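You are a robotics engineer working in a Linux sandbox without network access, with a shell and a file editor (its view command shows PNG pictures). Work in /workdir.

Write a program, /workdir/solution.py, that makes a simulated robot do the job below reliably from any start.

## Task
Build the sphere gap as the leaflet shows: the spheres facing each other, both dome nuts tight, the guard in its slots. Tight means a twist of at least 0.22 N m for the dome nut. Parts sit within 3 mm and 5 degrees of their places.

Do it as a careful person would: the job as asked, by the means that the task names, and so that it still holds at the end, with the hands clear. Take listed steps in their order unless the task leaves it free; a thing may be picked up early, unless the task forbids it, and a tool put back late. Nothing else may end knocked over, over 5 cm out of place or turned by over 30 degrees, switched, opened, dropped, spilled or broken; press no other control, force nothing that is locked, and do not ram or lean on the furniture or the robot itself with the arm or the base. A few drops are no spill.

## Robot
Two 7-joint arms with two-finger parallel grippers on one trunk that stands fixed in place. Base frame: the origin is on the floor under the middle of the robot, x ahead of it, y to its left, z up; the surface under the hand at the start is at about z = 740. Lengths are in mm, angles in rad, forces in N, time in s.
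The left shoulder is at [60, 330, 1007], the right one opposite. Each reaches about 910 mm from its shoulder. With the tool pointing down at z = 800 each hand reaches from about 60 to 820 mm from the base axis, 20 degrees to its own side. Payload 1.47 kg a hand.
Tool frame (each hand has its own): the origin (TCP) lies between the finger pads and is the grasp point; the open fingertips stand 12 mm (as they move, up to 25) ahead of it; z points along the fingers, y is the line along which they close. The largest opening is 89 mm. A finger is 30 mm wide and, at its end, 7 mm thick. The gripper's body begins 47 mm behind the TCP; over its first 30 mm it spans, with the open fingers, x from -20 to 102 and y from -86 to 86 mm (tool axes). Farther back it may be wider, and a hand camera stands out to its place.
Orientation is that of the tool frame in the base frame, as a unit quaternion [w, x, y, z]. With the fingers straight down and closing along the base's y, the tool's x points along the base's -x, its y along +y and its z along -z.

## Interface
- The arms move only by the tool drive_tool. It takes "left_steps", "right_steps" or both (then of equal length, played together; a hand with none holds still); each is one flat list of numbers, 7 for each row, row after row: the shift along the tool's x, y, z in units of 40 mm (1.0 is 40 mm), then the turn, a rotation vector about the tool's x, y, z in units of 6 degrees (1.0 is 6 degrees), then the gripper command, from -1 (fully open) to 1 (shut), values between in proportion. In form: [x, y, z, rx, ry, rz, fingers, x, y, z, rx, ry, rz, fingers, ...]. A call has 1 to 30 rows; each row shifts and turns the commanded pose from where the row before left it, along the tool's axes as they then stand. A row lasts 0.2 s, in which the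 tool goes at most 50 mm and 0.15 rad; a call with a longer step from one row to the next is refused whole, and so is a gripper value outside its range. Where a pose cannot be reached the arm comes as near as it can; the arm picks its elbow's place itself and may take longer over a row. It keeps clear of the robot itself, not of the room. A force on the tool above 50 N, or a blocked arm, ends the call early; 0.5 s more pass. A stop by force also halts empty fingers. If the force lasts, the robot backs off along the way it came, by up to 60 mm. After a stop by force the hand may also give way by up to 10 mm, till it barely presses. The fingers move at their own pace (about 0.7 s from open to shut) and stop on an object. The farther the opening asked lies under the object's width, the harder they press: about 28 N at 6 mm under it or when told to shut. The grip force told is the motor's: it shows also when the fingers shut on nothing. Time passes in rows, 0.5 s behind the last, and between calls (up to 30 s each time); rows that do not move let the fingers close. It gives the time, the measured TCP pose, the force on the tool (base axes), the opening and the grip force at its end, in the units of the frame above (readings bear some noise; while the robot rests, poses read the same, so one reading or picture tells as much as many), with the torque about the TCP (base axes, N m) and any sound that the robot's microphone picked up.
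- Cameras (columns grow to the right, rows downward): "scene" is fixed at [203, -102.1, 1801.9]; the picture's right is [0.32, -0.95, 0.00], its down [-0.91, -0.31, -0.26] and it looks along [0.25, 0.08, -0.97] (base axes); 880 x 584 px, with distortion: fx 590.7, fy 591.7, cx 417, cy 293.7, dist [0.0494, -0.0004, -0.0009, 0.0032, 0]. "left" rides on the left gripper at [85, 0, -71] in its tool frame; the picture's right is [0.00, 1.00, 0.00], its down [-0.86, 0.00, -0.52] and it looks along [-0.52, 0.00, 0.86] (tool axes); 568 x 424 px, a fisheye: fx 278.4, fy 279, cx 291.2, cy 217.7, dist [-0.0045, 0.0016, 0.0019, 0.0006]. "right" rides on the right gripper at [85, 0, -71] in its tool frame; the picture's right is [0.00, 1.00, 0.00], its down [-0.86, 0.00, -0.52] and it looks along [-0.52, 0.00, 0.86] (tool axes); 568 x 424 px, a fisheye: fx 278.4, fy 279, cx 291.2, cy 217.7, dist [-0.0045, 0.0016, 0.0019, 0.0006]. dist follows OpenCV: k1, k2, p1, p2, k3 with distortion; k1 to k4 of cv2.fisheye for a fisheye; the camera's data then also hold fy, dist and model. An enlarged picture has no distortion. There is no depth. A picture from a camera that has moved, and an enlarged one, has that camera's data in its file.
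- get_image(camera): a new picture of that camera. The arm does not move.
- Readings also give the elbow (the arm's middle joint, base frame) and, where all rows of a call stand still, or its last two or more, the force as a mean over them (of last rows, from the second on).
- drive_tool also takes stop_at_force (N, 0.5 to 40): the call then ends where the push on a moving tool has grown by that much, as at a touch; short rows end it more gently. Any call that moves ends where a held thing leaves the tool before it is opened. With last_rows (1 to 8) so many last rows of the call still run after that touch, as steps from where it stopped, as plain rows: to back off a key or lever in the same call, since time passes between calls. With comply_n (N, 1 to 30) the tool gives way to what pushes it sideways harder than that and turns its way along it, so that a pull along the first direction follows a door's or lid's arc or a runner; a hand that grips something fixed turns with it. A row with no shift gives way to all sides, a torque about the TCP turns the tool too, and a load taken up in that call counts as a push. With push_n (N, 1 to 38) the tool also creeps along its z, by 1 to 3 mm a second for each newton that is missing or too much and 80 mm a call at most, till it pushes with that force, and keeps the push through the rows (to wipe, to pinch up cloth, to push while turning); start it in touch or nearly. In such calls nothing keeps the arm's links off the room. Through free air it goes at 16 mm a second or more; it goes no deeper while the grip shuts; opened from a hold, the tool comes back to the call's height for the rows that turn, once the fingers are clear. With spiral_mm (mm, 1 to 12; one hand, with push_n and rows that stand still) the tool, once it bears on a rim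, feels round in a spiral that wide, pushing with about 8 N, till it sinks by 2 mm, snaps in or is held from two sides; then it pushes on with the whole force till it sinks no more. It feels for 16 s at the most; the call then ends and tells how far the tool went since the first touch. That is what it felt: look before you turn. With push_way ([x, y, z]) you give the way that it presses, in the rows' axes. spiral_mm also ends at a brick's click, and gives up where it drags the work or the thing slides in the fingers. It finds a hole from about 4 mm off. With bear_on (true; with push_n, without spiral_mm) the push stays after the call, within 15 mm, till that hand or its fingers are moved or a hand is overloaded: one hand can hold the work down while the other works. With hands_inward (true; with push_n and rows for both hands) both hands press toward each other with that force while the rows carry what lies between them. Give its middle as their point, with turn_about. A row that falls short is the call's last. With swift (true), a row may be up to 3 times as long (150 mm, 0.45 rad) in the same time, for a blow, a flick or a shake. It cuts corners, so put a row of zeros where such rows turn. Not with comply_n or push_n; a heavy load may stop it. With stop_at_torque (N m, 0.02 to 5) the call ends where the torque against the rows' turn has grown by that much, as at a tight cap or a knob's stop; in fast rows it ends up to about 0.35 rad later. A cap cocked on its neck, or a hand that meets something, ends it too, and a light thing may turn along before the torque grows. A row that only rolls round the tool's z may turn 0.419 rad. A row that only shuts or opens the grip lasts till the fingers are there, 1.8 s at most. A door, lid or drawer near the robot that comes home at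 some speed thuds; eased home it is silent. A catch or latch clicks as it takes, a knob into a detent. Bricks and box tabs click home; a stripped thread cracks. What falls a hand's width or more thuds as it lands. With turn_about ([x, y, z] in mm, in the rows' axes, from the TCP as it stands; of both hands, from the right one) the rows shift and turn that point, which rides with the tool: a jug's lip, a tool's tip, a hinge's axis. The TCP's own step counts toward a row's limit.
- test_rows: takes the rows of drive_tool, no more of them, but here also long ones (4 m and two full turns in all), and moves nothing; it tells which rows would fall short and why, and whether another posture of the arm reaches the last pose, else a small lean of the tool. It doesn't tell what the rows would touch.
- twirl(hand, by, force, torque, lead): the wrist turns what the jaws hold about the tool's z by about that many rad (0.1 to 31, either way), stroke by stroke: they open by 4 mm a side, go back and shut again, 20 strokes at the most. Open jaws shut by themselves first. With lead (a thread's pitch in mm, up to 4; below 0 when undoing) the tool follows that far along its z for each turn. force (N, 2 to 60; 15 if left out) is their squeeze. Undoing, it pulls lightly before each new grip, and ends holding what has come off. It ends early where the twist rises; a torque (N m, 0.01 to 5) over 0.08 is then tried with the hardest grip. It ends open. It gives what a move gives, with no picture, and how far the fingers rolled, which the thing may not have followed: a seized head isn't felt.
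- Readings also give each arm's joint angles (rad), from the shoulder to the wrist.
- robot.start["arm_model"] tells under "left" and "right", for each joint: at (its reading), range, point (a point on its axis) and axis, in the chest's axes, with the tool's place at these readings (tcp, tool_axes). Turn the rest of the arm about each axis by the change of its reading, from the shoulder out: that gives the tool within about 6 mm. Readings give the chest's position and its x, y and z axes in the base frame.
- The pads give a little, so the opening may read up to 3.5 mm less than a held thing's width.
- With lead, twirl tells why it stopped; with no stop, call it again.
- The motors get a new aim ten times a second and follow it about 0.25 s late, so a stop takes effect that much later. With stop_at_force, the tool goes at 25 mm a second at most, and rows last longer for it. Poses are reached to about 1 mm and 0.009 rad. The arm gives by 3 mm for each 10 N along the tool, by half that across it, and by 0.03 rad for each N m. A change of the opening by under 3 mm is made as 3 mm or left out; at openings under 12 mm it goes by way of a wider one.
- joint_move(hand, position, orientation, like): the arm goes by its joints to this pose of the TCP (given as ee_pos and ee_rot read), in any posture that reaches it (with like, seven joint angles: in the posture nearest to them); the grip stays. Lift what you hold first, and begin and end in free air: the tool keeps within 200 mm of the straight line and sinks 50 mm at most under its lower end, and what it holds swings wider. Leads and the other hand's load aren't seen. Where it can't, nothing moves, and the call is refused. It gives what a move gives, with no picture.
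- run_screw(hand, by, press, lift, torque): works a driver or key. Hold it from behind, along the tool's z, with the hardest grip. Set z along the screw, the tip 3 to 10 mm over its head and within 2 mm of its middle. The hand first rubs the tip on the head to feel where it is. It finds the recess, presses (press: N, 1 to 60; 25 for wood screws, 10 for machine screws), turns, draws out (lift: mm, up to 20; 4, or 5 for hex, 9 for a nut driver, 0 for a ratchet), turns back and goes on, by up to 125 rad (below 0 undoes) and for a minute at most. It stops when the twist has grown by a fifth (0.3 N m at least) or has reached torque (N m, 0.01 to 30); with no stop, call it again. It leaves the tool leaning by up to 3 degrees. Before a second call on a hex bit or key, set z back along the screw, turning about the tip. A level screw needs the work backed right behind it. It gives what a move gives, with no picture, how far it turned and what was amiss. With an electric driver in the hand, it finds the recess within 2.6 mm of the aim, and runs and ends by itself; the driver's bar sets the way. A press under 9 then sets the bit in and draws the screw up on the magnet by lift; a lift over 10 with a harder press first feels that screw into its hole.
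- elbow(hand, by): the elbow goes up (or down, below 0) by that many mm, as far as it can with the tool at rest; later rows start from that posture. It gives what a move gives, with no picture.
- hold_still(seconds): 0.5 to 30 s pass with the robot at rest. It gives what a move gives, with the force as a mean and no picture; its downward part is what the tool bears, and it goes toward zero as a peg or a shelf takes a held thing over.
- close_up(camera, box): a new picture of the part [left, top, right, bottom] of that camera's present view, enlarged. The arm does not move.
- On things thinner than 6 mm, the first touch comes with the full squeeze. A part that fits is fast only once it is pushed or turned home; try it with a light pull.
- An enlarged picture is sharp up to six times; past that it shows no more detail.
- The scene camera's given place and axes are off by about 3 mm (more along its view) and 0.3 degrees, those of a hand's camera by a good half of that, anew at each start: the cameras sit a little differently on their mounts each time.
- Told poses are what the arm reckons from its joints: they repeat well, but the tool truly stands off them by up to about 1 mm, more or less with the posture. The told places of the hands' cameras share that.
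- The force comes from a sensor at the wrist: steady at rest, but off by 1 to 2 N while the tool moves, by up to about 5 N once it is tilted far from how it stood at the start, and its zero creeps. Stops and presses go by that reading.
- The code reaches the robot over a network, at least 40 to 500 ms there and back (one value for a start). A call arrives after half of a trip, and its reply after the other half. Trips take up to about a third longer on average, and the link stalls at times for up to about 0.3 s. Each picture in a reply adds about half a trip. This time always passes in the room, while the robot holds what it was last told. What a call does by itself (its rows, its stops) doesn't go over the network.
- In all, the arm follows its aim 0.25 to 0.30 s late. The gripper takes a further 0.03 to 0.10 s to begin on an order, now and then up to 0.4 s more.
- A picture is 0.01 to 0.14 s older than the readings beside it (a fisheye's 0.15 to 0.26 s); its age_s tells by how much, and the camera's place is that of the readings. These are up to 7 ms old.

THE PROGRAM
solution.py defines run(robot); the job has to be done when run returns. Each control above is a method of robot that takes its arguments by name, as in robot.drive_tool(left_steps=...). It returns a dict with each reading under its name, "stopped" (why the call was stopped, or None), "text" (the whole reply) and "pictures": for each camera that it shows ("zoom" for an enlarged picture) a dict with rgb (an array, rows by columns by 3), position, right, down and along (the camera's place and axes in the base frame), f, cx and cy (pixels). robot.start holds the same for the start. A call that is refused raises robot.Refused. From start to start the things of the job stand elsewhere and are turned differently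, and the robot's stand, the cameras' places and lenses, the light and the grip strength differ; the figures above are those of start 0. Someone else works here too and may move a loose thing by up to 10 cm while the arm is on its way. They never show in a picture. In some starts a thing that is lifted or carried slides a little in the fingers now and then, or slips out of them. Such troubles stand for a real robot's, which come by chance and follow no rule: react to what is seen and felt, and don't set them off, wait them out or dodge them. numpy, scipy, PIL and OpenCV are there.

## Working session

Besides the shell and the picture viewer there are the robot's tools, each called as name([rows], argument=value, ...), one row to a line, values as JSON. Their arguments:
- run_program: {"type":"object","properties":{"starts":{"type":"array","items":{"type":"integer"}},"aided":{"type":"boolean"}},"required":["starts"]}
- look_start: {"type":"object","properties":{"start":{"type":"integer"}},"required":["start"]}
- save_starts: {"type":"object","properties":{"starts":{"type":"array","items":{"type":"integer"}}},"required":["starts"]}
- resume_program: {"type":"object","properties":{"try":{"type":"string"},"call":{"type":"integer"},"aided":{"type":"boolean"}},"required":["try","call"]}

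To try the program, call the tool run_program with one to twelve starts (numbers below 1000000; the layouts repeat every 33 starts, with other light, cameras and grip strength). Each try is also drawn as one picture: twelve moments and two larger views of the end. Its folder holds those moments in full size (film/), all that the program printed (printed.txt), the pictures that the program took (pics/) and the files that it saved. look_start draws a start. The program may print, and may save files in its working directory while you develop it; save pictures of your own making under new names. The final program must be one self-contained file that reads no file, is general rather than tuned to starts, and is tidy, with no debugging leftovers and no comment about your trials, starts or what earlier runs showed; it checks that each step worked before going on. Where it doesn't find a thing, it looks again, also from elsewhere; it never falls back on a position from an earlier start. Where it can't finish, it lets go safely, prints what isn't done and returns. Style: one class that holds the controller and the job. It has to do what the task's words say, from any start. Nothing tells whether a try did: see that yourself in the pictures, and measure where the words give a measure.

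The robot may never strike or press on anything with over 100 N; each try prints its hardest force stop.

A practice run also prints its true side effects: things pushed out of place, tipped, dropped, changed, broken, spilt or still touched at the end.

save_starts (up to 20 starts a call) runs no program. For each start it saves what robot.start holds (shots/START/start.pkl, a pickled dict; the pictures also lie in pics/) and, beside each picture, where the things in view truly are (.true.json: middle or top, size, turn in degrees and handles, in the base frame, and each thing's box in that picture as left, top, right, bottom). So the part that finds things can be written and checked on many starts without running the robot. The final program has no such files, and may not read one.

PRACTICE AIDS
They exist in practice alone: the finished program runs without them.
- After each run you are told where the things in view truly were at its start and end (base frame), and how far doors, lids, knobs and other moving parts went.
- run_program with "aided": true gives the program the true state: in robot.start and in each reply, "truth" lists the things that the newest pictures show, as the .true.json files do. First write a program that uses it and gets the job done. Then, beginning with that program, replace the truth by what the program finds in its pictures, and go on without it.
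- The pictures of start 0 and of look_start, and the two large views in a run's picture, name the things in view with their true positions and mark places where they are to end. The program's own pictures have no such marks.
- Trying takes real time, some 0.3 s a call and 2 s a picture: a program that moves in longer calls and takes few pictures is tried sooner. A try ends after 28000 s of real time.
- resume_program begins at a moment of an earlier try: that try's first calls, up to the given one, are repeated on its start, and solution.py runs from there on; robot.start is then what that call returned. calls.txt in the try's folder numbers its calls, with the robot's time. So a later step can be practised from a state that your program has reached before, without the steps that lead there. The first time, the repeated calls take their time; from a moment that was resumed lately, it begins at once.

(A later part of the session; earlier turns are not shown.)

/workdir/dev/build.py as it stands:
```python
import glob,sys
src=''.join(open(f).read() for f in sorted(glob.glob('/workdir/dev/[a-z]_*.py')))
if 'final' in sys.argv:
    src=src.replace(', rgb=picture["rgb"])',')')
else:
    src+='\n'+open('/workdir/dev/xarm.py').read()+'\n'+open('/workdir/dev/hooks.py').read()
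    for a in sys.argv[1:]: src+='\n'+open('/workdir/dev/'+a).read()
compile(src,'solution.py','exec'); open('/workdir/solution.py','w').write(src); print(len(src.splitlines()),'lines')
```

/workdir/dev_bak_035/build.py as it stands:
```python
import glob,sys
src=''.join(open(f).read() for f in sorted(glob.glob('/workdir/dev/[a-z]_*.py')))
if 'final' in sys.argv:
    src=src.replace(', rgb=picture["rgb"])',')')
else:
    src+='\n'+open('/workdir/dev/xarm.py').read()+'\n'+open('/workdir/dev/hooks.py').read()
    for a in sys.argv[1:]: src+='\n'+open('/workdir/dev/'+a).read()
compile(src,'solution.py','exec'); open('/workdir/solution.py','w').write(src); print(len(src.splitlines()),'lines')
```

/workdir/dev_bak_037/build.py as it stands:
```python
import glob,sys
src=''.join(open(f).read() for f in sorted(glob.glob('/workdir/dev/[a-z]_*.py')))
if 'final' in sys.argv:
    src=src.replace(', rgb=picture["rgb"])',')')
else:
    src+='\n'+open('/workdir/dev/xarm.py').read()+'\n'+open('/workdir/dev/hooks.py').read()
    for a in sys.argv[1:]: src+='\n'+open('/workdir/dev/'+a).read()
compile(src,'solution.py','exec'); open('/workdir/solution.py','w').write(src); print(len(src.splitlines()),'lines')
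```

```bash
cd /workdir/dev && ls -la && python3 build.py && wc -l ../solution.py && ls ../runs | tail -12
```

```text
total 26660
drwxr-xr-x 3 agent agent     4096 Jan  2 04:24 .
drwxr-xr-x 9 agent agent     4096 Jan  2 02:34 ..
-rw-r--r-- 1 agent agent     4608 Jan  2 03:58 a_geom.py
-rw-r--r-- 1 agent agent    11949 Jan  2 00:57 b_model.py
-rw-r--r-- 1 agent agent      454 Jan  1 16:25 build.py
-rw-r--r-- 1 agent agent     9084 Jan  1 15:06 c_see.py
drwxr-xr-x 2 agent agent     4096 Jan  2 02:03 cache
-rw-r--r-- 1 agent agent 26649808 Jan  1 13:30 col.npy
-rw-r--r-- 1 agent agent     2470 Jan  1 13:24 col.py
-rw-r--r-- 1 agent agent     9211 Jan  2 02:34 d_find.py
-rw-r--r-- 1 agent agent     4355 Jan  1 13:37 dims.py
-rw-r--r-- 1 agent agent    40686 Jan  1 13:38 dimstate.pkl
-rw-r--r-- 1 agent agent     1264 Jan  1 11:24 e1.py
-rw-r--r-- 1 agent agent     1639 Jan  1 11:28 e2.py
-rw-r--r-- 1 agent agent     4443 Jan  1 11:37 e3.py
-rw-r--r-- 1 agent agent    24373 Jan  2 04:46 e_plan.py
-rw-r--r-- 1 agent agent    33850 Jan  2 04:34 f_job.py
-rw-r--r-- 1 agent agent    90695 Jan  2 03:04 final_038.txt
-rw-r--r-- 1 agent agent     6753 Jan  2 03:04 hooks.py
-rw-r--r-- 1 agent agent    33006 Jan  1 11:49 init.pkl
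-rw-r--r-- 1 agent agent     5469 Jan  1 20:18 lib.py
-rw-r--r-- 1 agent agent     2596 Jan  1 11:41 meas.py
-rw-r--r-- 1 agent agent      890 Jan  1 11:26 mont.py
-rw-r--r-- 1 agent agent     1746 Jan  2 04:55 o0.txt
-rw-r--r-- 1 agent agent     1703 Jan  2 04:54 o1.txt
-rw-r--r-- 1 agent agent     1749 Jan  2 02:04 o2.txt
-rw-r--r-- 1 agent agent      706 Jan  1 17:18 ov.py
-rw-r--r-- 1 agent agent      153 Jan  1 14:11 par.sh
-rw-r--r-- 1 agent agent     1886 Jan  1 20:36 r10.txt
-rw-r--r-- 1 agent agent     1303 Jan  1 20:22 r25.txt
-rw-r--r-- 1 agent agent     1838 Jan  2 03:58 r41.txt
-rw-r--r-- 1 agent agent        0 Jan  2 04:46 r42.txt
-rw-r--r-- 1 agent agent    21565 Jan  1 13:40 ref.pkl
-rw-r--r-- 1 agent agent     1626 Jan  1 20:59 sm.py
-rw-r--r-- 1 agent agent      180 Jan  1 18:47 sub.py
-rw-r--r-- 1 agent agent      670 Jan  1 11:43 t1.py
-rw-r--r-- 1 agent agent     2011 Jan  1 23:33 t10.py
-rw-r--r-- 1 agent agent     2065 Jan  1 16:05 t11.py
-rw-r--r-- 1 agent agent      921 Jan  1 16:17 t12.py
-rw-r--r-- 1 agent agent      495 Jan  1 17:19 t13.py
-rw-r--r-- 1 agent agent     1677 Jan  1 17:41 t14.py
-rw-r--r-- 1 agent agent      753 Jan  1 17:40 t15.py
-rw-r--r-- 1 agent agent      979 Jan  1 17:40 t16.py
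-rw-r--r-- 1 agent agent      389 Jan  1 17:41 t17.py
-rw-r--r-- 1 agent agent     2199 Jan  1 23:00 t18.py
-rw-r--r-- 1 agent agent      959 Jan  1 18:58 t19.py
-rw-r--r-- 1 agent agent     1359 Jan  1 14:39 t2.py
-rw-r--r-- 1 agent agent      960 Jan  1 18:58 t20.py
-rw-r--r-- 1 agent agent     1164 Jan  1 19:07 t21.py
-rw-r--r-- 1 agent agent     1588 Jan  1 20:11 t22.py
-rw-r--r-- 1 agent agent      774 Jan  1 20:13 t23.py
-rw-r--r-- 1 agent agent      925 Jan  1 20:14 t24.py
-rw-r--r-- 1 agent agent      529 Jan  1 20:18 t25.py
-rw-r--r-- 1 agent agent      748 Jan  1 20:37 t26.py
-rw-r--r-- 1 agent agent      386 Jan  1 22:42 t27.py
-rw-r--r-- 1 agent agent     1581 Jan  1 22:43 t28.py
-rw-r--r-- 1 agent agent      696 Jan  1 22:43 t29.py
-rw-r--r-- 1 agent agent      493 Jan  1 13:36 t3.py
-rw-r--r-- 1 agent agent     1377 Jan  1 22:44 t30.py
-rw-r--r-- 1 agent agent     2171 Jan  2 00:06 t31.py
-rw-r--r-- 1 agent agent     2031 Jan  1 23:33 t32.py
-rw-r--r-- 1 agent agent      567 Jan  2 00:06 t33.py
-rw-r--r-- 1 agent agent     1812 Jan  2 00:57 t34.py
-rw-r--r-- 1 agent agent      581 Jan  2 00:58 t35.py
-rw-r--r-- 1 agent agent      540 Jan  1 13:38 t4.py
-rw-r--r-- 1 agent agent      945 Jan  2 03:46 t40.py
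-rw-r--r-- 1 agent agent     1520 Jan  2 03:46 t41.py
-rw-r--r-- 1 agent agent      898 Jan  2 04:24 t42.py
-rw-r--r-- 1 agent agent     2722 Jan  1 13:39 t5.py
-rw-r--r-- 1 agent agent     1003 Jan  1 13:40 t6.py
-rw-r--r-- 1 agent agent      228 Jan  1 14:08 t7.py
-rw-r--r-- 1 agent agent      805 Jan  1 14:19 t8.py
-rw-r--r-- 1 agent agent      785 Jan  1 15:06 t9.py
-rw-r--r-- 1 agent agent      873 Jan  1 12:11 vs.py
-rw-r--r-- 1 agent agent     2057 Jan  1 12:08 x1.py
-rw-r--r-- 1 agent agent     1697 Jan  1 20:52 x10.py
-rw-r--r-- 1 agent agent     1166 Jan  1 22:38 x11.py
-rw-r--r-- 1 agent agent     1206 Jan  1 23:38 x12.py
-rw-r--r-- 1 agent agent     1762 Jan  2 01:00 x13.py
-rw-r--r-- 1 agent agent      481 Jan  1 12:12 x2.py
-rw-r--r-- 1 agent agent     2326 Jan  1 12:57 x3.py
-rw-r--r-- 1 agent agent     1482 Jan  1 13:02 x4.py
-rw-r--r-- 1 agent agent      466 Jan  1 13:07 x5.py
-rw-r--r-- 1 agent agent      923 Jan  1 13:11 x6.py
-rw-r--r-- 1 agent agent     1417 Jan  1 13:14 x7.py
-rw-r--r-- 1 agent agent     1038 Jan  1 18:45 x8.py
-rw-r--r-- 1 agent agent     1095 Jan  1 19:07 x9.py
-rw-r--r-- 1 agent agent     1548 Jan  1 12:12 xarm.py
-rw-r--r-- 1 agent agent       78 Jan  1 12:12 xb.sh
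-rw-r--r-- 1 agent agent     4872 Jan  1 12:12 xc.py
-rw-r--r-- 1 agent agent     2928 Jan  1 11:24 xlib.py
1921 lines
1921 ../solution.py
041_start400
042_start400
043_start400
044_start400
045_start400
046_start400
047_start353
047_start359
047_start360
047_start370
047_start400
047_start416
```

```bash
cd /workdir/dev && cat f_job.py | head -420
```

```text
# ---------------------------------------------------------------- the robot and its job

# Tours of the hands over the bench: ahead of the base's middle, aside of it, and the hand's yaw.
SURVEY = ((-110, 170, 15), (-60, 190, 100), (50, 160, 185), (-20, 260, 275))
WIDER_SURVEY = ((-60, 240, 40), (10, 290, 125), (70, 260, 180), (-60, 210, 255))
REST_POSTURE = (0.15, -0.7, -0.2, 2.3, -0.15, 1.5, 1.9)
FIRM_TWIST, LEAST_TWIST, PITCH, NUT_TURNS, STROKE, PULL = 0.33, 0.26, 1.5, 3, 255, 48
ATTEMPTS, IDLE_ATTEMPTS, ENOUGH_EDGES = 20, 4, 0.28
# A step that goes wrong raises the first; a search that finds nothing may raise the others.
MISHAPS = (RuntimeError, ValueError, IndexError)


class SphereGapBuilder:
    """Drives the robot through the job. A step that goes wrong raises RuntimeError, upon which
    the hands are freed, the bench is looked at anew and the work goes on from what is found."""

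    def __init__(self, robot):
        self.robot, self.state = robot, dict(robot.start)
        chest = pose(self.state["chest position"])
        chest[:3, :3] = np.transpose(self.state["chest axes"])
        self.arms = {}
        for hand in HANDS:
            model = self.state["arm_model"][hand]
            tool = pose(model["tcp"])
            tool[:3, :3] = np.transpose(model["tool_axes"])
            self.arms[hand] = Record(points=np.array(model["point"]), axes=unit(np.array(model["axis"])),
                                     zero=np.array(model["at"]), range=np.array(model["range"]),
                                     chest=chest, tool=tool, leeway=0.0)
        self.opening = dict.fromkeys(HANDS, FULL_OPENING)
        self.mounts, self.lenses = {}, {}
        self.base, self.things, self.views = None, [], []
        self.load, self.care, self.tried = None, 1.0, []

    # ------------------------------------------------------------ controller

    def call(self, name, **arguments):
        try:
            reply = getattr(self.robot, name)(**arguments)
        except self.robot.Refused as refusal:
            raise RuntimeError(f"{name} was refused: {refusal}") from refusal
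        self.state.update(reply)
        return reply

    def tool(self, hand):
        w, x, y, z = self.state[hand + "_ee_rot"]
        return pose(self.state[hand + "_ee_pos"], Rotation.from_quat([x, y, z, w]).as_rotvec())

    def joints(self, hand):
        return np.array(self.state[hand + "_joint angles"])

    def width(self, hand):
        return float(self.state[hand + "_gripper_width"])

    def flat(self, hand, rows):
        """Rows of shifts (mm) and turns (degrees) as the robot takes them."""
        fingers = np.full(len(rows), 1 - 2 * self.opening[hand] / FULL_OPENING)
        return np.c_[np.array(rows) / (40, 40, 40, 6, 6, 6), fingers].ravel().tolist()

    def in_reach(self, hand, legs):
        """Asks the robot whether a hand can go these legs from where it is."""
        count = min(4, 30 // len(legs))
        path = [way.path[round((step + 1) * (len(way.path) - 1) / count)] for way in legs for step in range(count)]
        steps = self.flat(hand, rows_along(np.array([self.tool(hand), *path])))
        try:
            reply = self.robot.test_rows(**{hand + "_steps": steps})
        except self.robot.Refused:
            return False
        return "fall short" not in reply["text"]

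    def drive(self, rows, **options):
        """Plays rows for each hand. Gives why they were stopped."""
        for first in range(0, max(map(len, rows.values())), 30):
            chunk = {hand + "_steps": self.flat(hand, steps[first:first + 30]) for hand, steps in rows.items()}
            stopped = self.call("drive_tool", **chunk, **options)["stopped"]
            if stopped:
                return stopped
        return None

    def glide(self, goals, step=45.0, turn=8.0, **options):
        """Moves hands straight to their goals, by at most step mm and turn degrees a row."""
        def rows(hand, count):
            return rows_along(between(self.tool(hand), goals[hand], np.linspace(0, 1, count + 1), laps[hand]))

        laps = {hand: best_leg(self.arms[hand], self.joints(hand), self.tool(hand), goals[hand]).laps for hand in goals}
        needed = max((length(rows(hand, 40).reshape(-1, 2, 3)) / (step, turn)).max() for hand in goals)
        return self.drive({hand: rows(hand, 1 + int(40 * needed)) for hand in goals}, **options)

    def move(self, hand, goal, step=45.0, turn=8.0, exact=False, **options):
        """A move through free air; nothing may stop it."""
        for _ in range(3 if exact else 1):
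            miss = inverse(self.tool(hand)) @ goal
            if length(miss[:3, 3]) < 0.2 and length(turn_of(miss)) < 0.003:
                return
            stopped = self.glide({hand: goal}, step, turn, **options)
            if stopped:
                raise RuntimeError(f"the {hand} hand was stopped: {stopped}")
        if length(self.tool(hand)[:3, 3] - goal[:3, 3]) > 8:
            raise RuntimeError(f"the {hand} hand fell short of its goal")

    def travel(self, hand, legs):
        for way in legs:
            self.move(hand, way.end)

    def unwind(self, hand):
        """Takes a resting arm back to its usual posture, from which the elbow strays with the moves."""
        if np.abs(self.joints(hand) - REST_POSTURE).max() > 0.4:
            with suppress(RuntimeError):
                self.call("joint_move", hand=hand, position=self.state[hand + "_ee_pos"],
                          orientation=self.state[hand + "_ee_rot"], like=list(REST_POSTURE))

    def set_fingers(self, hand, opening):
        self.opening[hand] = min(opening, FULL_OPENING)
        self.drive({hand: np.zeros((2, 6))})

    def look(self, hand, point=None, radius=0.0):
        """A view from a hand's camera: the whole one, or enlarged round a point if that is in it."""
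        if point is None:
            picture = self.call("get_image", camera=hand)["pictures"][hand]
        else:
            lens = self.lenses[hand]
            lens.camera = self.tool(hand) @ lens.offset
            middle = pixels(lens, point[None])[0]
            half = max(40.0, lens.focus[0] * np.arctan(radius / length(point - lens.camera[:3, 3])))
            box = np.clip([middle - half, middle + half], 0, lens.size).astype(int)
            if np.ptp(box, axis=0).min() < half:
                return None
            picture = self.call("close_up", camera=hand, box=box.ravel().tolist())["pictures"]["zoom"]
        view = make_view(picture, self.tool(hand), self.width(hand))
        view.camera, view.side = view.told @ self.mounts.get(hand, np.eye(4)), hand
        view.screens = [self.hand_body(other) for other in HANDS if other != hand]
        if point is None:
            self.lenses[hand] = Record(focus=view.focus, centre=view.centre, lens=view.lens,
                                       size=view.valid.shape[::-1], offset=inverse(view.tool) @ view.told)
        return view

    # ------------------------------------------------------------ knowing the bench

    def hand_body(self, hand):
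        """A hand as a thing that hides others and has to be kept clear of."""
        model = Record(opaque=packed(hand_pieces(self.width(hand))), cloud=HAND.cloud)
        return thing("hand", self.tool(hand), True, model)

    def others(self, *left_out):
        return [item for item in self.things if not any(item is one for one in left_out)]

    def scene(self, hand, *left_out):
        return scenery(self.others(*left_out) + [thing("next bench", self.base.frame, True)]
                       + [self.hand_body(other) for other in HANDS if other != hand], self.care)

    def tour(self, middle, stations, zoom=False):
        """Takes both hands through poses round a middle. Gives the whole and the enlarged views."""
        wide, close = [], []
        for number, station in enumerate(stations):
            self.glide({hand: resting_pose(hand, middle, self.arms[hand], *station) for hand in HANDS})
            wide += [self.look(hand) for hand in HANDS]
            if zoom and number % 2 == 0:
                close += [self.look(hand, middle + 20 * UP, 135) for hand in HANDS]
        return wide, [view for view in close if view]

    def find_base(self):
        """Finds the base, and from it how the cameras sit. Gives the views of the tour round it."""
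        places, middle = grid(np.arange(300, 760, 16), np.arange(-320, 321, 16)), np.array([510.0, 0.0, TABLE])
        views, _ = self.tour(middle, ((-110, 200, 20),))
        for stations in (((-30, 170, 60),), SURVEY[1:]):
            views += self.tour(middle, stations)[0]
            frames = candidates("base", places, painted(views, middle), 3)
            if likeness(SHAPES["base"], frames[:1], views)[0] > 0.4:
                break
        middle = frames[0, :3, 3]
        views, close = self.tour(middle, SURVEY, zoom=True)
        frames = candidates("base", places, painted(views, middle), 3)
        if likeness(SHAPES["base"], frames[:1], views)[0] < 0.35:
            raise RuntimeError("the base is not to be found")
        frame = fitted(SHAPES["base"], frames[0], views, (), 6, (8, 8, 0.1, 1e-3, 1e-3, 0.1))[0]
        frame = frame @ spin("z", 180 * (frame[1, 0] < 0))
        found = []
        for hand in HANDS:
            mine = [[view for view in group if view.side == hand] for group in (views, close)]
            self.mounts[hand], seen = camera_mount(frame, *mine)
            found.append(inverse(frame) @ seen)
            for view in mine[0]:
                view.camera = view.told @ self.mounts[hand]
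        shift, turn = np.mean([(off[:3, 3], turn_of(off)) for off in found], 0)
        frame = frame @ pose(shift, turn)
        self.base = thing("base", pose((*frame[:2, 3], TABLE), turn_of(frame) * UP), True)
        return views

    def survey(self, stations):
        """Looks at the whole bench from all round and finds each thing on it."""
        views = self.tour(self.base.frame[:3, 3], stations)[0] if self.base else self.find_base()
        self.glide({hand: resting_pose(hand, self.base.frame[:3, 3], self.arms[hand]) for hand in HANDS})
        for hand in HANDS:
            self.unwind(hand)
        self.things = things_in(painted(views, self.base.frame[:3, 3]), self.base, self.things)
        for view in views:
            view.paints = view.steps = None
        self.views = views
        for part in [item for item in self.things if not item.fixed]:
            for seat in open_seats(part.kind, self.base, self.things):
                if sits(part, seat.frame, 3):
                    self.check_seated(part, seat)
            if not part.fixed and part.kind != "electrode" and tilt_of(part.frame[:3, 2]) > 8:
                part.views = self.close_ups(part, HANDS)
                part.frame = studied(part, views, self.others(part))

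    def glance(self):
        """Makes sure that the loose parts in plain sight still are where they were."""
        wide = [self.look(hand) for hand in HANDS]
        for part in [item for item in self.things if not item.fixed]:
            screens = [thing(item.kind, item.frame, model=Record(opaque=item.shape.solids))
                       for item in self.others(part)]
            views = [view for view in wide if in_sight(view, carry(part.frame, part.shape.cloud), screens).mean() > 0.6]
            hands = [view.side for view in views]
            if views and not self.shows(part, views, 3) and not self.shows(part, self.close_ups(part, hands), 3):
                raise RuntimeError(f"one {part.kind} does not show where it was")

    def shows(self, part, views, reach):
        slack, pivot = (1, 1, 1, 0.01, 0.01, 0.01), pose(middle_of(part))
        return fitted(part.shape, part.frame, views, self.others(part), reach, slack, pivot)[1] > ENOUGH_EDGES

    def close_ups(self, part, hands):
        views = [self.look(hand, middle_of(part), length(part.shape.half) + 14) for hand in hands]
        return [view for view in views if view]

    def views_against(self, bearer, part):
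        """Both hands' views of a part, each set right by the bearer that it shows too."""
        views = []
        point = (middle_of(part) + part.frame[:3, 3]) / 2
        for eye in HANDS:
            view = self.look(eye, point, max(55.0, length(part.shape.half) + 10))
            if view:
                seen, met = fitted(bearer.shape, bearer.frame, [view], self.others(bearer), 4,
                                   (2, 2, 0.2, 1e-3, 1e-3, 1e-3), pose(point))
                if met > ENOUGH_EDGES:
                    shift = bearer.frame @ inverse(seen)
                    view.camera, view.tool = shift @ view.camera, shift @ view.tool
                    views.append(view)
        return views

    # ------------------------------------------------------------ choosing the next move

    def plan(self, part, places, seating, *ignored):
        """The best way for either hand to take a part to one of the places, or None."""
        options = []
        for hand, arm in self.arms.items():
            mine = [place for place in places if self.on_side(hand, place.frame[:3, 3])]
            if not mine or not self.on_side(hand, middle_of(part)):
                continue
            scene, best = self.scene(hand, part, *ignored), np.inf
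            across = max(-HANDS[hand] * (middle_of(part) - self.base.frame[:3, 3])[1], 0) / 100
            grips = picks(part, scene, seating, tilt_of(mine[0].frame[:3, 2]))
            for grip in [grip for grip in grips if strain(arm, part.frame @ grip.tool) < np.inf][:40]:
                goal = part.frame @ grip.tool
                grip.cost += strain(arm, goal) + 2.5 * sum(close_by(goal, tool) for tool in self.tried)
                for option in set_downs(arm, part, grip, mine, scene, 24 if grip.cost < best else 3):
                    best = min(best, grip.cost + option.cost)
                    options.append(Record(hand=hand, part=part, grip=grip, option=option, scene=scene, seating=seating,
                                          cost=grip.cost + option.cost + across))
        fetched = {}
        for plan in sorted(options, key=lambda plan: plan.cost)[:120]:
            arm, key = self.arms[plan.hand], id(plan.grip)
            if key not in fetched:
                fetched[key] = fetching(arm, self.joints(plan.hand), self.tool(plan.hand), part, plan.grip,
                                        plan.scene, self.scene(plan.hand, *ignored))
            plan.legs = fetched[key]
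            onward = plan.legs and carrying(arm, plan.legs[-1].joints, part, plan.grip, plan.option, plan.scene)
            if onward and self.in_reach(plan.hand, plan.legs + onward):
                return plan
        return None

    def on_side(self, hand, point):
        return HANDS[hand] * (point - self.base.frame[:3, 3])[1] > -225

    def plan_aside(self, part, onward=lambda: True, lean=None):
        """A plan to rest a part on a free spot, such that the onward plan can then be made."""
        places, kept = parking(part, self.base, self.things, lean), part.frame
        for _ in range(10):
            plan = self.plan(part, places, False)
            if plan is None:
                break
            part.frame = plan.option.frame
            fits, part.frame = onward(), kept
            if fits:
                return plan
            places = [place for place in places
                      if length((place.frame - plan.option.frame)[:3] @ (0, 0, 100, 1)) > 75]
        return None

    def plan_righting(self, part):
        """A plan to stand a fallen part up, at once or by way of a better spot to lie on.
        A nut may be let go with a lean, from which it rights itself."""
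        def at_once():
            return self.plan_aside(part) or part.kind == "nut" and self.plan_aside(part, lean=SELF_RIGHTING)

        return at_once() or self.plan_aside(part, at_once, NUT_RESTS[1] if part.kind == "nut" else 90)

    def gets_stranded(self, part):
        """Whether the parts that go in before it would leave no good grip on a part."""
        built = [item for item in self.things if item.fixed and item.kind == "post"]
        for kind in ("post", "electrode", "nut"):
            built += [thing(kind, seat.frame, True) for seat in open_seats(kind, self.base, built)]
        scene = scenery(built)
        if any(gaps(part.shape.solids, raised(part.frame, lift), scene)[:-1].min() < 5 for lift in range(0, 150, 8)):
            return True
        scene = scenery(built + [item for item in self.things if item.kind not in STEPS])
        return all(grip.cost > 7 for grip in picks(part, scene, True, 90 * (part.kind == "electrode")))

    def plan_rescue(self, kind, places, loose):
        """Before the posts go in: a plan to clear away a part that they would hem in."""
        for part in loose:
            if kind == "post" != part.kind and nearness(part, places) < 100 and self.gets_stranded(part):
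                yield self.plan_aside(part)

    def plan_progress(self, kind, places, loose):
        """Plans to seat a part or else to stand it up, to make room round it or to grip it anew."""
        wanted = [part for part in loose if part.kind == kind]
        fallen = [part for part in wanted if kind != "electrode" and tilt_of(part.frame[:3, 2]) > 20]
        for part in wanted:
            yield self.plan(part, places, True)
        for part in fallen:
            yield self.plan_righting(part)
        for part in wanted:
            for other in sorted(loose, key=lambda other: nearness(other, places + [part]))[:4]:
                if other is part or self.plan(part, places, True, other):
                    yield self.plan_aside(other, partial(self.plan, part, places, True))
        for part in fallen:
            for other in sorted(loose, key=lambda other: nearness(other, [part]))[:3]:
                if other is not part:
                    yield self.plan_aside(other, partial(self.plan_righting, part))

    def next_plan(self, kind):
        """What to move next in order to get a part of this kind into its seat."""
        places = open_seats(kind, self.base, self.things)
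        loose = [item for item in self.things if places and not item.fixed]
        loose.sort(key=lambda item: nearness(item, places))
        for planner, self.care in product((self.plan_rescue, self.plan_progress), (1.0, 0.4)):
            for plan in filter(None, planner(kind, places, loose)):
                return plan
        raise RuntimeError(f"no {kind} can be brought to its seat")

    # ------------------------------------------------------------ handling

    def confirm(self, hand, part, reach):
        """Looks at a part from close by. Gives how far it was from where it was thought to be."""
        fresh, before = self.close_ups(part, [hand]), part.frame
        part.views = part.views[-2:] + fresh
        if part.kind == "nut" and fresh and reach > 5:
            part.frame = way_up(part, fresh[0], self.others(part))
        lean = 0.003 if tilt_of(part.frame[:3, 2]) < 1 else 0.04
        rise = 0.1 if lean < 0.01 and part.frame[2, 3] < TABLE + 1 else 2.0
        part.frame, _ = fitted(part.shape, part.frame, part.views + self.views * (len(part.views) < 2),
                               self.others(part), reach, (3, 3, rise, lean, lean, 0.1), pose(middle_of(part)))
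        settle(part)
        if not self.shows(part, fresh, 2):
            raise RuntimeError(f"the {part.kind} is not where it was")
        return length(carry(part.frame, part.shape.cloud) - carry(before, part.shape.cloud)).max()

    def pick(self, plan):
        """Takes hold of the plan's part. Gives False if a close look calls for a new plan."""
        hand, part, grip = plan.hand, plan.part, plan.grip
        self.opening[hand] = grip.opening
        self.travel(hand, plan.legs[:-1])
        if self.confirm(hand, part, 6) > 6:
            return False
        goal = part.frame @ grip.tool
        self.tried.append(goal)
        self.move(hand, backed(goal, 45), 20)
        self.move(hand, goal, 5, stop_at_force=6)
        self.confirm(hand, part, 4)
        self.move(hand, part.frame @ grip.tool, 5, exact=True)
        self.set_fingers(hand, 0)
        if not -4 < self.width(hand) - grip.width < 2.5:
            self.set_fingers(hand, grip.opening)
            raise RuntimeError(f"the fingers did not close on the {part.kind}")
        part.views = []
        held = Record(**{**vars(grip), "tool": inverse(part.frame) @ self.tool(hand)})
        self.load = Record(hand=hand, part=part, grip=held)
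        return True

    def carry_to(self, option):
        """Lifts the load and takes it over its place; a slow way is gone in short moves that stop at a touch."""
        hand, part, grip = self.load.hand, self.load.part, self.load.grip
        self.feel_load()
        for leeway, self.care in ((0.0, self.care), (0.07, self.care), (0.07, 0.4)):
            arm = Record(**{**vars(self.arms[hand]), "leeway": leeway})
            legs = carrying(arm, self.joints(hand), part, grip, option, self.scene(hand, part))
            if legs:
                break
        else:
            raise RuntimeError(f"there is no way for the {part.kind}")
        self.move(hand, legs[0].end, 15)
        for way in legs[1:-1]:
            if not way.slow:
                self.move(hand, way.end, 25, 6)
                continue
            for stop in way.path[:0:-2][::-1]:
                self.move(hand, stop, 5, 4, stop_at_force=8)
                self.feel_load()

    def feel_load(self):
        """Notes where the load is now, and makes sure that the fingers still hold it."""
        hand, part, grip = self.load.hand, self.load.part, self.load.grip
        part.frame = self.tool(hand) @ inverse(grip.tool)
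        if abs(self.width(hand) - grip.width) > 5:
            raise RuntimeError(f"the {part.kind} has left the fingers")

    def sight_load(self, bearer):
        """Measures how the load sits in the fingers, against the bearer if there is one."""
        hand, part, grip = self.load.hand, self.load.part, self.load.grip
        self.feel_load()
        tool, views = self.tool(hand), self.views_against(bearer, part) if bearer else self.close_ups(part, HANDS)
        pivot = tool @ pose(UP * (tip_lead(grip.width) - grip.depth))
        slack = (1.5, 1.5, 2, 0.003, 0.01, 0.003) if part.kind == "nut" else (4, 1.5, 4, 0.01, 0.15, 0.01)
        for chosen in (views, [view for view in views if view.side == hand]):
            frame, met = max((fitted(part.shape, raised(part.frame, -slid), chosen, self.others(part), 7, slack, pivot)
                              for slid in (0, 5, 10)), key=lambda fit: fit[1])
            if met > ENOUGH_EDGES:
                break
```

```bash
cd /workdir/dev && cat f_job.py | tail -n +421
```

```text
        else:
            raise RuntimeError(f"the {part.kind} is not to be made out in the fingers")
        change = length(carry(frame, part.shape.cloud) - carry(part.frame, part.shape.cloud)).max()
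        part.frame, grip.tool = frame, inverse(frame) @ tool
        return change

    def lower(self, frame, height, force):
        """Lowers the load from a height over a pose till it bears. Gives how far above it is then."""
        hand, part, grip = self.load.hand, self.load.part, self.load.grip
        goal = frame @ grip.tool
        self.move(hand, raised(goal, height), 5, 4, exact=True, stop_at_force=10)
        self.glide({hand: raised(goal, -7)}, 1.5, stop_at_force=force)
        part.frame = self.tool(hand) @ inverse(grip.tool)
        return self.tool(hand)[2, 3] - goal[2, 3]

    def insert(self, option):
        """Puts the load into its seat, feeling round if it catches on the rim."""
        hand, part, grip = self.load.hand, self.load.part, self.load.grip
        entry, bearer = ENTRY[part.kind], option.place.bearer
        self.sight_load(bearer)
        over = option.frame @ grip.tool
        self.move(hand, raised(over, max(self.tool(hand)[2, 3] - over[2, 3], entry + 10)), 12, 4)
        shifts = [(0, 0)] * 2 + [(size * np.cos(way), size * np.sin(way)) for size, count in ((1.0, 4), (2.0, 8))
                                 for way in np.arange(count) * 2 * np.pi / count]
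        for number, shift in enumerate(shifts):
            self.move(hand, raised(option.frame @ grip.tool, entry + 6), 12, 4, exact=True)
            if number in (0, 1, 6):
                self.sight_load(bearer)
            if self.lower(pose((*shift, 0)) @ option.frame, entry + 4, 5 if part.kind == "electrode" else 7) < 2.2:
                return
            self.move(hand, raised(self.tool(hand), entry + 6 - (part.frame[2, 3] - option.frame[2, 3])), 8)
        raise RuntimeError(f"the {part.kind} does not go into its seat")

    def put_down(self, option):
        self.sight_load(None)
        if self.lower(option.frame, 10, 3) > 6:
            raise RuntimeError(f"the {self.load.part.kind} does not get down to the table")

    def let_go(self):
        hand, self.load = self.load.hand, None
        self.set_fingers(hand, self.width(hand) + 12)
        self.move(hand, within_reach(self.arms[hand], backed(self.tool(hand), HOVER)), 15)

    def withdraw(self, hand):
        """Takes an empty hand to its place of rest."""
        arm, tool = self.arms[hand], self.tool(hand)
        rest = resting_pose(hand, self.base.frame[:3, 3], arm)
        bodies = [(hand_solids(self.opening[hand], FULL_OPENING), np.eye(4))]
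        legs = route(arm, self.joints(hand), tool, rest, bodies, self.scene(hand), height=TRAVEL_HEIGHT)
        self.glide({hand: within_reach(arm, legs[0].end if legs else raised(tool, max(TRAVEL_HEIGHT - tool[2, 3], 0)))})
        self.opening[hand] = FULL_OPENING
        self.move(hand, rest)
        self.unwind(hand)

    def check_seated(self, part, seat):
        """Measures a part against its bearer, and notes whether it sits in its seat."""
        lean = 0.003 if part.kind == "nut" else 0.03
        part.frame, met = fitted(part.shape, part.frame, self.views_against(seat.bearer, part), self.others(part),
                                 5, (2, 2, 2, lean, lean, 0.05), pose(middle_of(part)))
        part.fixed = met > ENOUGH_EDGES and sits(part, seat.frame, 1.6 if part.kind == "nut" else 1)
        return part.fixed

    def carry_out(self, plan):
        hand, part = plan.hand, plan.part
        if not self.pick(plan):
            return self.withdraw(hand)
        self.carry_to(plan.option)
        if plan.seating:
            self.insert(plan.option)
            self.let_go()
            if not self.check_seated(part, plan.option.place):
                raise RuntimeError(f"the {part.kind} is not in its seat")
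        else:
            self.put_down(plan.option)
            self.let_go()
            settle(part)
            part.views = self.close_ups(part, HANDS)
            self.confirm(hand, part, 8)
        return self.withdraw(hand)

    # ------------------------------------------------------------ tightening

    def twist(self, hand):
        """The torque with which the hand tightens."""
        return float(self.state[hand + "_wrist_torque"][2])

    def roll(self, hand, degrees, step, lead=0.0, **options):
        count = 1 + int(0.999 * abs(degrees) / step)
        return self.drive({hand: [(0, 0, lead * degrees / count / 360, 0, 0, degrees / count)] * count}, **options)

    def grip_nut(self, hand, nut, yaw, height):
        """Rolls the open hand back to a yaw, with its fingertips that high over the nut's seat, and grips."""
        self.roll(hand, -((yaw - np.degrees(lean_and_yaw(self.tool(hand))[1]) + 20) % 360 - 20), 22)
        self.move(hand, over_nut(nut, yaw, height), 5, exact=True, stop_at_force=8)
        free = self.twist(hand)
        self.set_fingers(hand, 0)
        if abs(self.width(hand) - NUT_WIDTH) > 4:
            self.set_fingers(hand, NUT_OPENING)
            raise RuntimeError("the fingers did not close on the nut")
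        return free

    def tighten(self, nut):
        """Runs a nut down its stud, stroke by stroke above the electrode, then pulls it tight
        in a deeper grip with the fingers at both sides of the electrode."""
        hand = "left" if (nut.frame[:3, 3] - self.base.frame[:3, 3])[1] > 0 else "right"
        arm, self.opening[hand] = self.arms[hand], NUT_OPENING
        way = nut.frame[:3, 3] - shoulder_of(arm)
        first = np.degrees(np.arctan2(way[1], way[0])) + 315
        across = first - 30 - (first - 30 - np.degrees(np.arctan2(*self.base.frame[1::-1, 0]))) % 180
        legs = route(arm, self.joints(hand), self.tool(hand), over_nut(nut, first - 110, 50),
                     [(hand_solids(NUT_WIDTH, FULL_OPENING), np.eye(4))], self.scene(hand), height=TRAVEL_HEIGHT)
        if not legs:
            raise RuntimeError("there is no way to the nut")
        self.travel(hand, legs)
        views = self.close_ups(nut, [hand])
        if views:
            nut.frame = way_up(nut, views[0], self.others(nut))
        if tilt_of(nut.frame[:3, 2]) > 20:
            nut.fixed = False
            return self.withdraw(hand)
        self.move(hand, over_nut(nut, first, 40))
        nut.frame, met = fitted(nut.shape, nut.frame, views + self.close_ups(nut, [hand]), self.others(nut),
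                                4, (2, 2, 2, 0.003, 0.003, 0.003))
        if met < ENOUGH_EDGES:
            raise RuntimeError("the nut is not on its stud")
        for stroke in range(8):
            self.grip_nut(hand, nut, first, 11)
            bears = self.roll(hand, STROKE, 12 if stroke < NUT_TURNS * 360 // STROKE else 4, PITCH, stop_at_torque=0.1)
            self.set_fingers(hand, NUT_OPENING)
            if bears:
                self.move(hand, over_nut(nut, across + PULL / 2, 11))
                nut.tight = self.pull_tight(hand, self.grip_nut(hand, nut, across + PULL / 2, 4))
                self.set_fingers(hand, NUT_OPENING)
                self.move(hand, backed(self.tool(hand), HOVER if nut.tight else 8), 15)
            if nut.tight:
                return self.withdraw(hand)
        raise RuntimeError("the nut does not come tight")

    def pull_tight(self, hand, free):
        """Turns on by small steps till the twist is firm, then eases the post back in its socket."""
        most = 0.0
        for _ in range(round(PULL / 1.5)):
            self.roll(hand, 1.5, 1.5, PITCH)
            most = max(most, self.twist(hand) - free)
            if most > FIRM_TWIST:
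                break
        for _ in range(4):
            self.roll(hand, -1, 1)
            if self.twist(hand) - free < 0.03:
                break
        self.roll(hand, -1.5, 1.5)
        return most > LEAST_TWIST

    # ------------------------------------------------------------ the job

    def still_to_do(self):
        """The first step that is not done, or None."""
        for kind, count in STEPS.items():
            seated = [part for part in self.things if part.kind == kind and part.fixed]
            if kind == "nut" and not all(nut.tight for nut in seated):
                return "tighten"
            if len(seated) < count:
                return kind
        return None

    def work(self):
        """Does the steps that are left, in their order."""
        grips = len(self.tried)
        for _ in range(24):
            step = self.still_to_do()
            if step is None:
                return
            if len(self.tried) > grips:
                self.glance()
            if step == "tighten":
                self.tighten(next(part for part in self.things if part.kind == "nut" and part.fixed and not part.tight))
            else:
                self.carry_out(self.next_plan(step))

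    def free_hands(self):
        """After a mishap: sets down what is still held and takes both hands out of the way."""
        if self.load and abs(self.width(self.load.hand) - self.load.grip.width) < 5:
            hand, part, grip = self.load.hand, self.load.part, self.load.grip
            scene = self.scene(hand, part)
            with suppress(*MISHAPS):
                self.sight_load(None)
            with suppress(*MISHAPS):
                places = parking(part, self.base, self.things)
                for option in set_downs(self.arms[hand], part, grip, places, scene, 90, 30):
                    if carrying(self.arms[hand], self.joints(hand), part, grip, option, scene):
                        self.carry_to(option)
                        break
            with suppress(RuntimeError):
                self.glide({hand: raised(self.tool(hand), TABLE - self.tool(hand)[2, 3])}, 3, stop_at_force=3)
        if self.load:
            with suppress(RuntimeError):
                self.let_go()
        for hand in 2 * list(HANDS) if self.base else ():
            with suppress(RuntimeError):
                self.withdraw(hand)

    def build(self):
        idle = 0
        for _ in range(ATTEMPTS):
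            grips = len(self.tried)
            try:
                self.survey(WIDER_SURVEY if idle % 2 else SURVEY)
                self.work()
            except MISHAPS as trouble:
                print(f"Trouble: {trouble}.")
                self.free_hands()
            idle = idle + 1 if len(self.tried) == grips else 0
            if idle == IDLE_ATTEMPTS or not self.still_to_do():
                break
        self.report()

    def report(self):
        seated = [part for part in self.things if part.fixed]
        left = [f"{missing} {kind}(s) to seat" for kind, count in STEPS.items()
                if (missing := count - sum(part.kind == kind for part in seated))]
        if slack := STEPS["nut"] - sum(part.tight for part in seated):
            left.append(f"{slack} nut(s) to tighten")
        print(f"Not done: {', '.join(left)}." if left else "The sphere gap is built.")


def run(robot):
    SphereGapBuilder(robot).build()
```

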